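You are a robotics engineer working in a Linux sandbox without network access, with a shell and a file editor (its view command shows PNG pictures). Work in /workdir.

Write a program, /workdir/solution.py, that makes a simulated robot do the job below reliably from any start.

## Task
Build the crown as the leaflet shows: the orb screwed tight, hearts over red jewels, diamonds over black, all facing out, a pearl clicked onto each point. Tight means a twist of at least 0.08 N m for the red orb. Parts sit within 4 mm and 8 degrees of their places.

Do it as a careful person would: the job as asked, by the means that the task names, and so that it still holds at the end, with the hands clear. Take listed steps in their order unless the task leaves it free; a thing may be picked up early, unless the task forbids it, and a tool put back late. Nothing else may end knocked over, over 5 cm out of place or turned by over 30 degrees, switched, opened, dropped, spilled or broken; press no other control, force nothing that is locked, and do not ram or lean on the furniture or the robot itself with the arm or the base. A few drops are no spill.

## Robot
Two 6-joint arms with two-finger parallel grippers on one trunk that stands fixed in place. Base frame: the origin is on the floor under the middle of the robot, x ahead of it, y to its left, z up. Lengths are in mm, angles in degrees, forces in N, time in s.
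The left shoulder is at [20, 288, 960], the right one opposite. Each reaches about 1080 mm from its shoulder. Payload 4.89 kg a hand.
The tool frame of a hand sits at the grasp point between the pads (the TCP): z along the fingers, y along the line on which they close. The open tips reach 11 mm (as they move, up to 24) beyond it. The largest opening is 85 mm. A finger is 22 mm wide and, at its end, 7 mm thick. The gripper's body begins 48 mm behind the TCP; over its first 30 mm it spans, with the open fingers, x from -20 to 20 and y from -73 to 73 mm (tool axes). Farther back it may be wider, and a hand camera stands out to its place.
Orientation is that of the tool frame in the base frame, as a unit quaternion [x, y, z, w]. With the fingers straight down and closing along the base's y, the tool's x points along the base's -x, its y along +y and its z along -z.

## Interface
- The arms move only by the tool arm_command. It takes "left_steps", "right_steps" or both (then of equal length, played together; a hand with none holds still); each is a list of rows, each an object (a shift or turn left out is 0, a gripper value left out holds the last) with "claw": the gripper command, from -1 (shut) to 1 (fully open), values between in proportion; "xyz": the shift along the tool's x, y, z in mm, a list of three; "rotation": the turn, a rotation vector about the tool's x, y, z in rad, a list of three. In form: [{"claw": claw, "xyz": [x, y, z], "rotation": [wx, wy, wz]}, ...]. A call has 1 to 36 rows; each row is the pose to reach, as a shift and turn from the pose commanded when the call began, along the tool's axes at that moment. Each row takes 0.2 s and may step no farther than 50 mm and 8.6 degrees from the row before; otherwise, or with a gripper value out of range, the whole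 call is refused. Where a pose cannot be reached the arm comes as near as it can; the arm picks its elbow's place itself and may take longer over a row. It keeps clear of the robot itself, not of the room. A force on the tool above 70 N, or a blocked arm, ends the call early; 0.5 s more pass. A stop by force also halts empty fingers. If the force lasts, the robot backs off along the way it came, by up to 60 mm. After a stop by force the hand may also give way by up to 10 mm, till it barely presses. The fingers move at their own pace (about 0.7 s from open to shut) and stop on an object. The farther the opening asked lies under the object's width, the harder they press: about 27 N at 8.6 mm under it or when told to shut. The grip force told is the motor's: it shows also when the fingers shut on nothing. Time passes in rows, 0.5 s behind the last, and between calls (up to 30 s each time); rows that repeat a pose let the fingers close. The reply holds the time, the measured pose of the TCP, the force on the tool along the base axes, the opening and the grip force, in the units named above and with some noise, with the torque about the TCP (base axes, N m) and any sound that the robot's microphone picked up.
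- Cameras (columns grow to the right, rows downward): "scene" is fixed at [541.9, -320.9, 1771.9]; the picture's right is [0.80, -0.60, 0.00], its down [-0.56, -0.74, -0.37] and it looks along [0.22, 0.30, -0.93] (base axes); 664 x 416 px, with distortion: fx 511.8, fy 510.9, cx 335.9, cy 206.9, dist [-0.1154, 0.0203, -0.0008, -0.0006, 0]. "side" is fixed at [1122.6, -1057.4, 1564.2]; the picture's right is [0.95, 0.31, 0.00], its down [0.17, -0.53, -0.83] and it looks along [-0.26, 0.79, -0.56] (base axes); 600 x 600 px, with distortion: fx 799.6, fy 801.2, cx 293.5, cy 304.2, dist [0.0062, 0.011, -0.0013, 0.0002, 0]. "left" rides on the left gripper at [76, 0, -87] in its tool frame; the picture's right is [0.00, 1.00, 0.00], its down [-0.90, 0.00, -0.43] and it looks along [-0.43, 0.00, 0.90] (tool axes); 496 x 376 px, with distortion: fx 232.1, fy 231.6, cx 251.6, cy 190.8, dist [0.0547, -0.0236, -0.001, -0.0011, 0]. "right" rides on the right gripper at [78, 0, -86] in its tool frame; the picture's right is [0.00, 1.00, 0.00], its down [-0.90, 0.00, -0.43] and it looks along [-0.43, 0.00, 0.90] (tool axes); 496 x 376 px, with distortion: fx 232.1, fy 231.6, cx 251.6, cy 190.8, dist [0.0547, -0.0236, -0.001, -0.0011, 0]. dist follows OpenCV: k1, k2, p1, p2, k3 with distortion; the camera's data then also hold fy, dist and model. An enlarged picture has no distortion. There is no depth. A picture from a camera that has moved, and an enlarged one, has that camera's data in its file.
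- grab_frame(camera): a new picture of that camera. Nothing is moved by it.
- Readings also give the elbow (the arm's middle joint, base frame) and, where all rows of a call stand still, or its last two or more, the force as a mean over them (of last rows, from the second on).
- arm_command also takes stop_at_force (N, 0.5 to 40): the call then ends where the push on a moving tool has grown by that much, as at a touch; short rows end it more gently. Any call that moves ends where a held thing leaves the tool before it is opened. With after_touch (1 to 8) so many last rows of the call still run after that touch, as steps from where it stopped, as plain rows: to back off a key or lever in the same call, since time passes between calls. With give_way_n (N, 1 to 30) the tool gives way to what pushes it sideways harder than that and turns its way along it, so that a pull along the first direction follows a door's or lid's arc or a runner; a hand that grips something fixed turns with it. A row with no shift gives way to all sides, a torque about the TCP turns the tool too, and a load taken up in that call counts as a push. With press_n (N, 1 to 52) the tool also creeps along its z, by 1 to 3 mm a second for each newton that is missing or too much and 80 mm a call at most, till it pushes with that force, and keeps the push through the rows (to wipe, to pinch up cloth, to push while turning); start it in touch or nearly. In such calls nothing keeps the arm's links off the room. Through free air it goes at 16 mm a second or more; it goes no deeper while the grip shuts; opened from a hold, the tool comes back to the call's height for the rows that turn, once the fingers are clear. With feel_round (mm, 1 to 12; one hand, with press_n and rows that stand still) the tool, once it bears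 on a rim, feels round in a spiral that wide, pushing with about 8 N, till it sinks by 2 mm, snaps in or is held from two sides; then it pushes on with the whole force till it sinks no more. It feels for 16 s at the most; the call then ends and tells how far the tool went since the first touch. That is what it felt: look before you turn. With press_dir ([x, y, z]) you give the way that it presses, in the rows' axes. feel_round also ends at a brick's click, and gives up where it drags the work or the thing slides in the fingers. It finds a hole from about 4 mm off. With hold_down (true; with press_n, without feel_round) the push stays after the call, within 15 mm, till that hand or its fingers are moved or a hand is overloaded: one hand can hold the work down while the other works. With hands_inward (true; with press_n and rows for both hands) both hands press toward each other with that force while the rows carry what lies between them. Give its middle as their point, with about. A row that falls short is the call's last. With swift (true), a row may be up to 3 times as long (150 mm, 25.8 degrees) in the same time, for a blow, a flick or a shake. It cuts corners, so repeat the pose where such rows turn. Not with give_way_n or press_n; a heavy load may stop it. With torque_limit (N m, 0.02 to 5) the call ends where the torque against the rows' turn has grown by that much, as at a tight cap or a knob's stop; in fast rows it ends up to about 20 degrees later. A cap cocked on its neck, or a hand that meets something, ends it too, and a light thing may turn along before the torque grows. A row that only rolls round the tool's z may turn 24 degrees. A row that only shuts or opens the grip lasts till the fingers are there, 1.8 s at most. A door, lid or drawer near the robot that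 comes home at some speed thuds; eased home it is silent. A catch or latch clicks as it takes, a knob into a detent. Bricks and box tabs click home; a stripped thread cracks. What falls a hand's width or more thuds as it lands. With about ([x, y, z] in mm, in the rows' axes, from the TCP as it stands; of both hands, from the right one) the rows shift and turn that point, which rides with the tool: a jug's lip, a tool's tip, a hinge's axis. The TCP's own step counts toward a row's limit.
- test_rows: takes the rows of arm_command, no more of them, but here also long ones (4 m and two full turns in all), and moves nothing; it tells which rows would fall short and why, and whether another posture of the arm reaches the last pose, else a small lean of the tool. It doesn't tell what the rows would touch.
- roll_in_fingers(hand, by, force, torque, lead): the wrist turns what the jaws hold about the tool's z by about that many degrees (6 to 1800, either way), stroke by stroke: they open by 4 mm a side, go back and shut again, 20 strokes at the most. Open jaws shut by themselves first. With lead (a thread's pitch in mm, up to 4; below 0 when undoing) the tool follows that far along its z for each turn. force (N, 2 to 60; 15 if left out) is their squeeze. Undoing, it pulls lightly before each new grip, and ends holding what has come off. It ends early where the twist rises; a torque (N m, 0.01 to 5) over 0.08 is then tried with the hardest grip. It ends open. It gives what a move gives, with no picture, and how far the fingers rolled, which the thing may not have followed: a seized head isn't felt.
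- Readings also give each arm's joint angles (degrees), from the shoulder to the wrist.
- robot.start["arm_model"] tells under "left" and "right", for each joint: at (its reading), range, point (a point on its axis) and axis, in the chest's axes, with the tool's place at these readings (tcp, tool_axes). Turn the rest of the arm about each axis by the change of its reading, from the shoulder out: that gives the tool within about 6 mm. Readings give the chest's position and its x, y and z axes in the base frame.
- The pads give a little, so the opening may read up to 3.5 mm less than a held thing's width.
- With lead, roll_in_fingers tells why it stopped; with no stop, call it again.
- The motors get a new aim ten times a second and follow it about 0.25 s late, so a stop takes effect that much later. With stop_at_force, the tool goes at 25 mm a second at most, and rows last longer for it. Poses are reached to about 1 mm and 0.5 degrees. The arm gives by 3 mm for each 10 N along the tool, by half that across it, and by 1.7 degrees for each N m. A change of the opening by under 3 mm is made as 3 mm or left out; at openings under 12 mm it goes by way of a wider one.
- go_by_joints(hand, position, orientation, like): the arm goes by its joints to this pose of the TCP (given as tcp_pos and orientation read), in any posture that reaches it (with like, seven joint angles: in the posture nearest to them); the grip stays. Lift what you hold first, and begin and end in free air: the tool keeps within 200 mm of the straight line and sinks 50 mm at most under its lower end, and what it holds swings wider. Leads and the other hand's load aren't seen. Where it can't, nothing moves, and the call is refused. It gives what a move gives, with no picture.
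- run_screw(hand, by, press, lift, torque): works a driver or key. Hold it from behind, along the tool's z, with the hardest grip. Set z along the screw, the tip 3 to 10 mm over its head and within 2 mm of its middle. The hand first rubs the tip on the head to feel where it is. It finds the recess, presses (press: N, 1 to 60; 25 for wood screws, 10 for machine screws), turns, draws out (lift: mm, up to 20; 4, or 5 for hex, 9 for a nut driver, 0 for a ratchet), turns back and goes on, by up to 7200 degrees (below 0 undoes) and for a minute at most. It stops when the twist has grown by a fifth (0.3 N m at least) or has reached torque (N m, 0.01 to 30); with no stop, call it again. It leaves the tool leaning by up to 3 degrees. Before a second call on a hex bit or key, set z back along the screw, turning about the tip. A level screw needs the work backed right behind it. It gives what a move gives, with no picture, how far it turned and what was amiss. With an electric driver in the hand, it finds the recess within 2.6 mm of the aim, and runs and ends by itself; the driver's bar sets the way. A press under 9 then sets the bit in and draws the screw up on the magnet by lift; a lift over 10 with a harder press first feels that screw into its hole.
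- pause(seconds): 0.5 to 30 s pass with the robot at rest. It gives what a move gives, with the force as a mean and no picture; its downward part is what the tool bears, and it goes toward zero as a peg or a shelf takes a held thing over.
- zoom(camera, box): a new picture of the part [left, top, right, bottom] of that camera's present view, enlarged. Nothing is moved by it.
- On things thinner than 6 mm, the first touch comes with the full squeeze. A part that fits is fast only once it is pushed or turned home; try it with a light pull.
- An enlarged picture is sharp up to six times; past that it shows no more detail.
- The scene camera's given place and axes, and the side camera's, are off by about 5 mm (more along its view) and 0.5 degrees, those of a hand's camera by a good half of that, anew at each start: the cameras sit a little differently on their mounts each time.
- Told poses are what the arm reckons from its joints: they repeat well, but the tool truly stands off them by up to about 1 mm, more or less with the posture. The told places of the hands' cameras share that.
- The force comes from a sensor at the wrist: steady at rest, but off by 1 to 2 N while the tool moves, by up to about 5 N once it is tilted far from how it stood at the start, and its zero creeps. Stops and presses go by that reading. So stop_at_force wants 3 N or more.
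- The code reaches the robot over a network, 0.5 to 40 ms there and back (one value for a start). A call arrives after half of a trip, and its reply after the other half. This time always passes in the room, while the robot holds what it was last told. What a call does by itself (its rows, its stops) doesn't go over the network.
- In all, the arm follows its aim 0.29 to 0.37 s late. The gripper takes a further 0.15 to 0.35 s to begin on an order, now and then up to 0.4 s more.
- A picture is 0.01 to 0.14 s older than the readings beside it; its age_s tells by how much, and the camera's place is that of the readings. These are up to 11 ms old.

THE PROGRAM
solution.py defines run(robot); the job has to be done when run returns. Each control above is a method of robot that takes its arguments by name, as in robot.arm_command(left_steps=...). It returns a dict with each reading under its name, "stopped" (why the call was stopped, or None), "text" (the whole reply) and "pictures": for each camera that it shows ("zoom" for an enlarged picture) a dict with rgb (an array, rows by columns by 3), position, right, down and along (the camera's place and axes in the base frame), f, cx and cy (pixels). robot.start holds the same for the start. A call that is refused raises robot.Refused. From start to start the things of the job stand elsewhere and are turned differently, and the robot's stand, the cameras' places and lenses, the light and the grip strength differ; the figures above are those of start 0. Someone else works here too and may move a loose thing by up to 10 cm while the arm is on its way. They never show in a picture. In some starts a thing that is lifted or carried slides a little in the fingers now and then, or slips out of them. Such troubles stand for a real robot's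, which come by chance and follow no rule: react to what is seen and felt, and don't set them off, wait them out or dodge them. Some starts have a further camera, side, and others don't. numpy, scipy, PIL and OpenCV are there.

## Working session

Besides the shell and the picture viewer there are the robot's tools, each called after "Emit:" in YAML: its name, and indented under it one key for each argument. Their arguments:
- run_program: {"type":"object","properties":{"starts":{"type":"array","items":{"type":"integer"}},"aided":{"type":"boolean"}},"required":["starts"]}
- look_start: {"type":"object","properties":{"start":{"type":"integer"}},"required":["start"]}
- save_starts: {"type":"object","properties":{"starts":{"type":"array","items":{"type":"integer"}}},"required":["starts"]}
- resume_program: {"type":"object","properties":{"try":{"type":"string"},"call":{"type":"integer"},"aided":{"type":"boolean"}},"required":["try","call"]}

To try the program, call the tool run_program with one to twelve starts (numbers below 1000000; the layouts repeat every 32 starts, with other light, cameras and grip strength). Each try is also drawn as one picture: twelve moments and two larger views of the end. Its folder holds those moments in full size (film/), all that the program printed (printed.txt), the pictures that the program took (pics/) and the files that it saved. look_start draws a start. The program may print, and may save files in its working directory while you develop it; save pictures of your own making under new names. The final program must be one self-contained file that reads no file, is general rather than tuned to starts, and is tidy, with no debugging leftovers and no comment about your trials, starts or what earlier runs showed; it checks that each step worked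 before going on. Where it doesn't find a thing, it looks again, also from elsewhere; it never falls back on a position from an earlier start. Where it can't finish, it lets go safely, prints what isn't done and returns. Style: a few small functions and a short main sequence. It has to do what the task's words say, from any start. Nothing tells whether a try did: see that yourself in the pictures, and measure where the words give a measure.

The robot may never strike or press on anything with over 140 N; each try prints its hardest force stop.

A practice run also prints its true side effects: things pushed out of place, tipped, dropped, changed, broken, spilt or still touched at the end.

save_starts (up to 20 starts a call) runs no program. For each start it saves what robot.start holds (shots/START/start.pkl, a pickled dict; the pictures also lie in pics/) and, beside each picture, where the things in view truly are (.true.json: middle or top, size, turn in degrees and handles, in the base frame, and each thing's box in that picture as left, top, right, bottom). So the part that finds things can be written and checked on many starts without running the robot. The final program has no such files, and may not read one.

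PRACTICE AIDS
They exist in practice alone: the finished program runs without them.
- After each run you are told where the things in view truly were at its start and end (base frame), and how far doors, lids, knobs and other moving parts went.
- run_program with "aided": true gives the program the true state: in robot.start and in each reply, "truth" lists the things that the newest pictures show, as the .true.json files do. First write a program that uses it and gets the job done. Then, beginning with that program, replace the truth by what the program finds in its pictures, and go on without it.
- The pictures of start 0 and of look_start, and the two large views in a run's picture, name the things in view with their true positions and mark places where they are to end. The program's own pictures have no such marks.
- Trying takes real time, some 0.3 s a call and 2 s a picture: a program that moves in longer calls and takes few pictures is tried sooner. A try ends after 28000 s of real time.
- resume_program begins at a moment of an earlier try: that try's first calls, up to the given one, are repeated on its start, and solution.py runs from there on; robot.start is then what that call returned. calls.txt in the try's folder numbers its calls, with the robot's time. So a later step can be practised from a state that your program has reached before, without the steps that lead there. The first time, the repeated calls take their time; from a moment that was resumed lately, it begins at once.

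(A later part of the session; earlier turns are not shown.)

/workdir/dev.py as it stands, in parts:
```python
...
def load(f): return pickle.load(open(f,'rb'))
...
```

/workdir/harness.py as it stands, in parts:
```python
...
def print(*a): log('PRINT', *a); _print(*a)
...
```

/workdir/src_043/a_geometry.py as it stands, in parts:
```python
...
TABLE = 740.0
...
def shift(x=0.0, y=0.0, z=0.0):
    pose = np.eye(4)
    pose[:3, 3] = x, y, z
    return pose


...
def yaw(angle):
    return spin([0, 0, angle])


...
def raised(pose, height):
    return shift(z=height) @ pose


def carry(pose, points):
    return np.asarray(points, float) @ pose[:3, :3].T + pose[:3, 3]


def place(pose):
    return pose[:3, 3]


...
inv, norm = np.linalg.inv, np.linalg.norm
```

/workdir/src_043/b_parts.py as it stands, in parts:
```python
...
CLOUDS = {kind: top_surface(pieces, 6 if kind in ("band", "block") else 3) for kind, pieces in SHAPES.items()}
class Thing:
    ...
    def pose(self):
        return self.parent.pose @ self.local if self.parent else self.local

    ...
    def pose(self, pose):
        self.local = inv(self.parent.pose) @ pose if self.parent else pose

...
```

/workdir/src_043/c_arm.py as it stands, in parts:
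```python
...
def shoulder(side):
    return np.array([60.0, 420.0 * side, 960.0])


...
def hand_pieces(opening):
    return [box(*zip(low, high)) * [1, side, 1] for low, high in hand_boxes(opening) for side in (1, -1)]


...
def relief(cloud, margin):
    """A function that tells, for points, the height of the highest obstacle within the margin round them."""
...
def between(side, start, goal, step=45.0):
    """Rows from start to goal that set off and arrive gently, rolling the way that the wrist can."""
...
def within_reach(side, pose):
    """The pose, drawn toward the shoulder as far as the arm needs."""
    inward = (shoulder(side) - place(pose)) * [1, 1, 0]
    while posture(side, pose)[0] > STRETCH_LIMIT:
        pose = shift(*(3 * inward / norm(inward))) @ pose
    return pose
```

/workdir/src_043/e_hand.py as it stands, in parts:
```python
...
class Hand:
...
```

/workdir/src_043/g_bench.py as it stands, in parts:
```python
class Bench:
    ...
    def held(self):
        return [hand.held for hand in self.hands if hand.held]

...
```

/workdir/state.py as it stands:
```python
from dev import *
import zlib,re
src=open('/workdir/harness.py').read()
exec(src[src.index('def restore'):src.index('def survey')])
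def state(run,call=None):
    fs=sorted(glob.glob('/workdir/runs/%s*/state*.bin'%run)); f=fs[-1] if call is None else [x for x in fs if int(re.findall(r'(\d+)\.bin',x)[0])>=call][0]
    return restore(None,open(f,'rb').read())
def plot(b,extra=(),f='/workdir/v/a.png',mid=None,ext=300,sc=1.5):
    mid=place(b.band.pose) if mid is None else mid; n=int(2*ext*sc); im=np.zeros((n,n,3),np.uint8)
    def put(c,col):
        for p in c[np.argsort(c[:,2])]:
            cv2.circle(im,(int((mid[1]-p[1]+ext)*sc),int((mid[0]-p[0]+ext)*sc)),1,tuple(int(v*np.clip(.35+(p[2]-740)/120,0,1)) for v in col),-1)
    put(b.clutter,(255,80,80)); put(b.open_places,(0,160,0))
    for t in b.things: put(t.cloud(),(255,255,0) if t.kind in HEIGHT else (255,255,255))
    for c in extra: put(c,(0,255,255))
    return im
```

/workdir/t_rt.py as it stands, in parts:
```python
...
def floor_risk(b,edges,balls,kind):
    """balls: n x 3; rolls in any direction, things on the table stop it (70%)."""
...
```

```bash
cd /workdir && export OMP_NUM_THREADS=1 && cat > t_rt2.py <<'EOF'
from t_rt import *
import t_rt, time
cases=load('rt%s.pkl'%sys.argv[1])
def make(reach,slope,over,hw=0):
    def low_route(self, goal, cloud, open_places):
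        ground, edges, options = relief(cloud, 27), ConvexHull(open_places[:, :2]).equations, []
        body = np.vstack([place(self.held.local), carry(self.held.local, CLOUDS[self.held.kind][::9]), *hand_pieces(self.width)])
        straight, floor = [self.aim, *between(self.side, self.aim, goal, 27)], min(self.aim[2, 3], goal[2, 3])
        for size, heading in [(0, 0), *itertools.product((40, 80, 120, 170, 220), range(0, 360, 30))]:
            bends = size * np.sin(np.linspace(0, np.pi, len(straight)))[:, None] ** 2 * yaw(heading)[:2, 0]
            route = [within_reach(self.side, shift(*bend, floor - pose[2, 3]) @ pose) for pose, bend in zip(straight, bends)]
            points = np.array([carry(pose, body) for pose in route])
            lifts = maximum_filter1d(np.maximum(ground(points) + 27 - points[..., 2], 0).max(1), 3)
            ball = points[:, 0] + lifts[:, None] * [0, 0, 1]
            outward = np.maximum((ball[:, :2] @ edges[:, :2].T + edges[:, 2]).max(1) + reach, norm(ball - shoulder(self.side), axis=1) - 880)
            hazard = 1 + np.minimum(ground(ball) - TABLE, 100) / over + outward.clip(0) / slope
            cost = (hazard * (ball[:, 2] - TABLE)) @ norm(np.gradient(ball, axis=0), axis=1)
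            options.append((cost, [raised(pose, lift) for pose, lift in zip(route, lifts)]))
        return min(options, key=lambda option: option[0])[1]
    return low_route
variants={'now':(30,15,20),'90/15/20':(90,15,20),'90/10/40':(90,10,40),'120/10/30':(120,10,30)}
res={k:[] for k in variants}
for run,edges,call,i,h,grip,seat in cases:
    for k,v in variants.items():
        dev.Hand.low_route=make(*v); Hand.low_route=make(*v)
        b=state(run,call)
        try: balls=route(b,i,h,grip,seat)
        except Trouble as e: res[k].append([np.nan]*4); continue
        r=floor_risk(b,edges,balls,'pearl'); ds=norm(np.gradient(balls,axis=0),axis=1)
        res[k].append([len(balls),r[:,0].sum(),r[:,1].sum(),r[:,2].sum()])
for k in res: print(k,np.nanmean(res[k],0), np.isnan(res[k]).any(1).sum())
EOF
(time python3 t_rt2.py 0 > rt2_0.txt 2>&1) 2>t0.txt & (time python3 t_rt2.py 1 > rt2_1.txt 2>&1) 2>t1.txt; wait; cat rt2_0.txt rt2_1.txt t0.txt
```

```text
now [23.84  1.18  2.39 10.36] 0
90/15/20 [23.89  0.97  2.49 10.71] 0
90/10/40 [23.82  0.91  2.86 11.45] 0
120/10/30 [23.95  0.89  2.86 11.4 ] 0
now [23.    1.52  2.6   9.71] 0
90/15/20 [23.17  1.26  2.5  10.04] 0
90/10/40 [23.94  1.2   2.98 10.92] 0
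120/10/30 [23.98  1.18  2.85 10.81] 0

real	0m53.336s
user	0m52.439s
sys	0m0.275s
```

```bash
cd /workdir && cmp solution.py solution_043.py && python3 -m py_compile solution.py && echo compiled && sed -n 1,30p solution.py && echo ---- && grep -nE "open\(|pickle|truth|np\.load|imread|imwrite|\.save\(|start ?[0-9]|trial|debug|TODO|earlier run" solution.py; echo "---- prints"; grep -n "print(" solution.py; python3 unused.py; for d in runs/043_*; do echo "$d: $(tail -n 1 $d/printed.txt)"; done
```

```text
compiled
"""Builds the costume crown: the orb, three hearts, three diamonds, six pearls.

Lengths are in mm and angles in degrees. A pose is a 4x4 matrix in the base frame.
"""
import collections
import contextlib
import copy
import functools
import itertools

import cv2
import numpy as np
from scipy.ndimage import gaussian_filter1d, maximum_filter1d
from scipy.spatial import ConvexHull, cKDTree
from scipy.spatial.transform import Rotation

TABLE = 740.0


class Trouble(Exception):
    """A step did not work out; the bench is looked over again before the next try."""


# ---------------------------------------------------------------- poses

def shift(x=0.0, y=0.0, z=0.0):
    pose = np.eye(4)
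    pose[:3, 3] = x, y, z
    return pose

----
---- prints
1678:            print("Trouble:", trouble)
1681:    print("Not done: " + ", ".join(jobs) if jobs else "The crown is built.")
unused def run
unused def __init__
unused def __init__
unused def __init__
unused def __init__
unused def __init__
cloth 4; gold 19; gleam 2; wood 3; red 5; glossy red 2; white 3; pale 2; pad 2; 
long lines []
longest [(18, 'settle'), (19, 'spot_things'), (20, 'outline'), (21, 'likely_slides'), (25, 'match_colour'), (26, 'screw_orb'), (26, 'take'), (28, 'find_ball')]
runs/043_start1083: Not done: pearl
runs/043_start1084: The crown is built.
runs/043_start1085: The crown is built.
runs/043_start1086: The crown is built.
runs/043_start1087: The crown is built.
runs/043_start1088: The crown is built.
runs/043_start1089: The crown is built.
runs/043_start1090: The crown is built.
runs/043_start1091: The crown is built.
runs/043_start1092: Not done: orb, screw, heart, heart, heart, diamond, diamond, diamond, pearl, pearl, pearl, pearl, pearl, pearl
runs/043_start1093: The crown is built.
runs/043_start1094: The crown is built.
```

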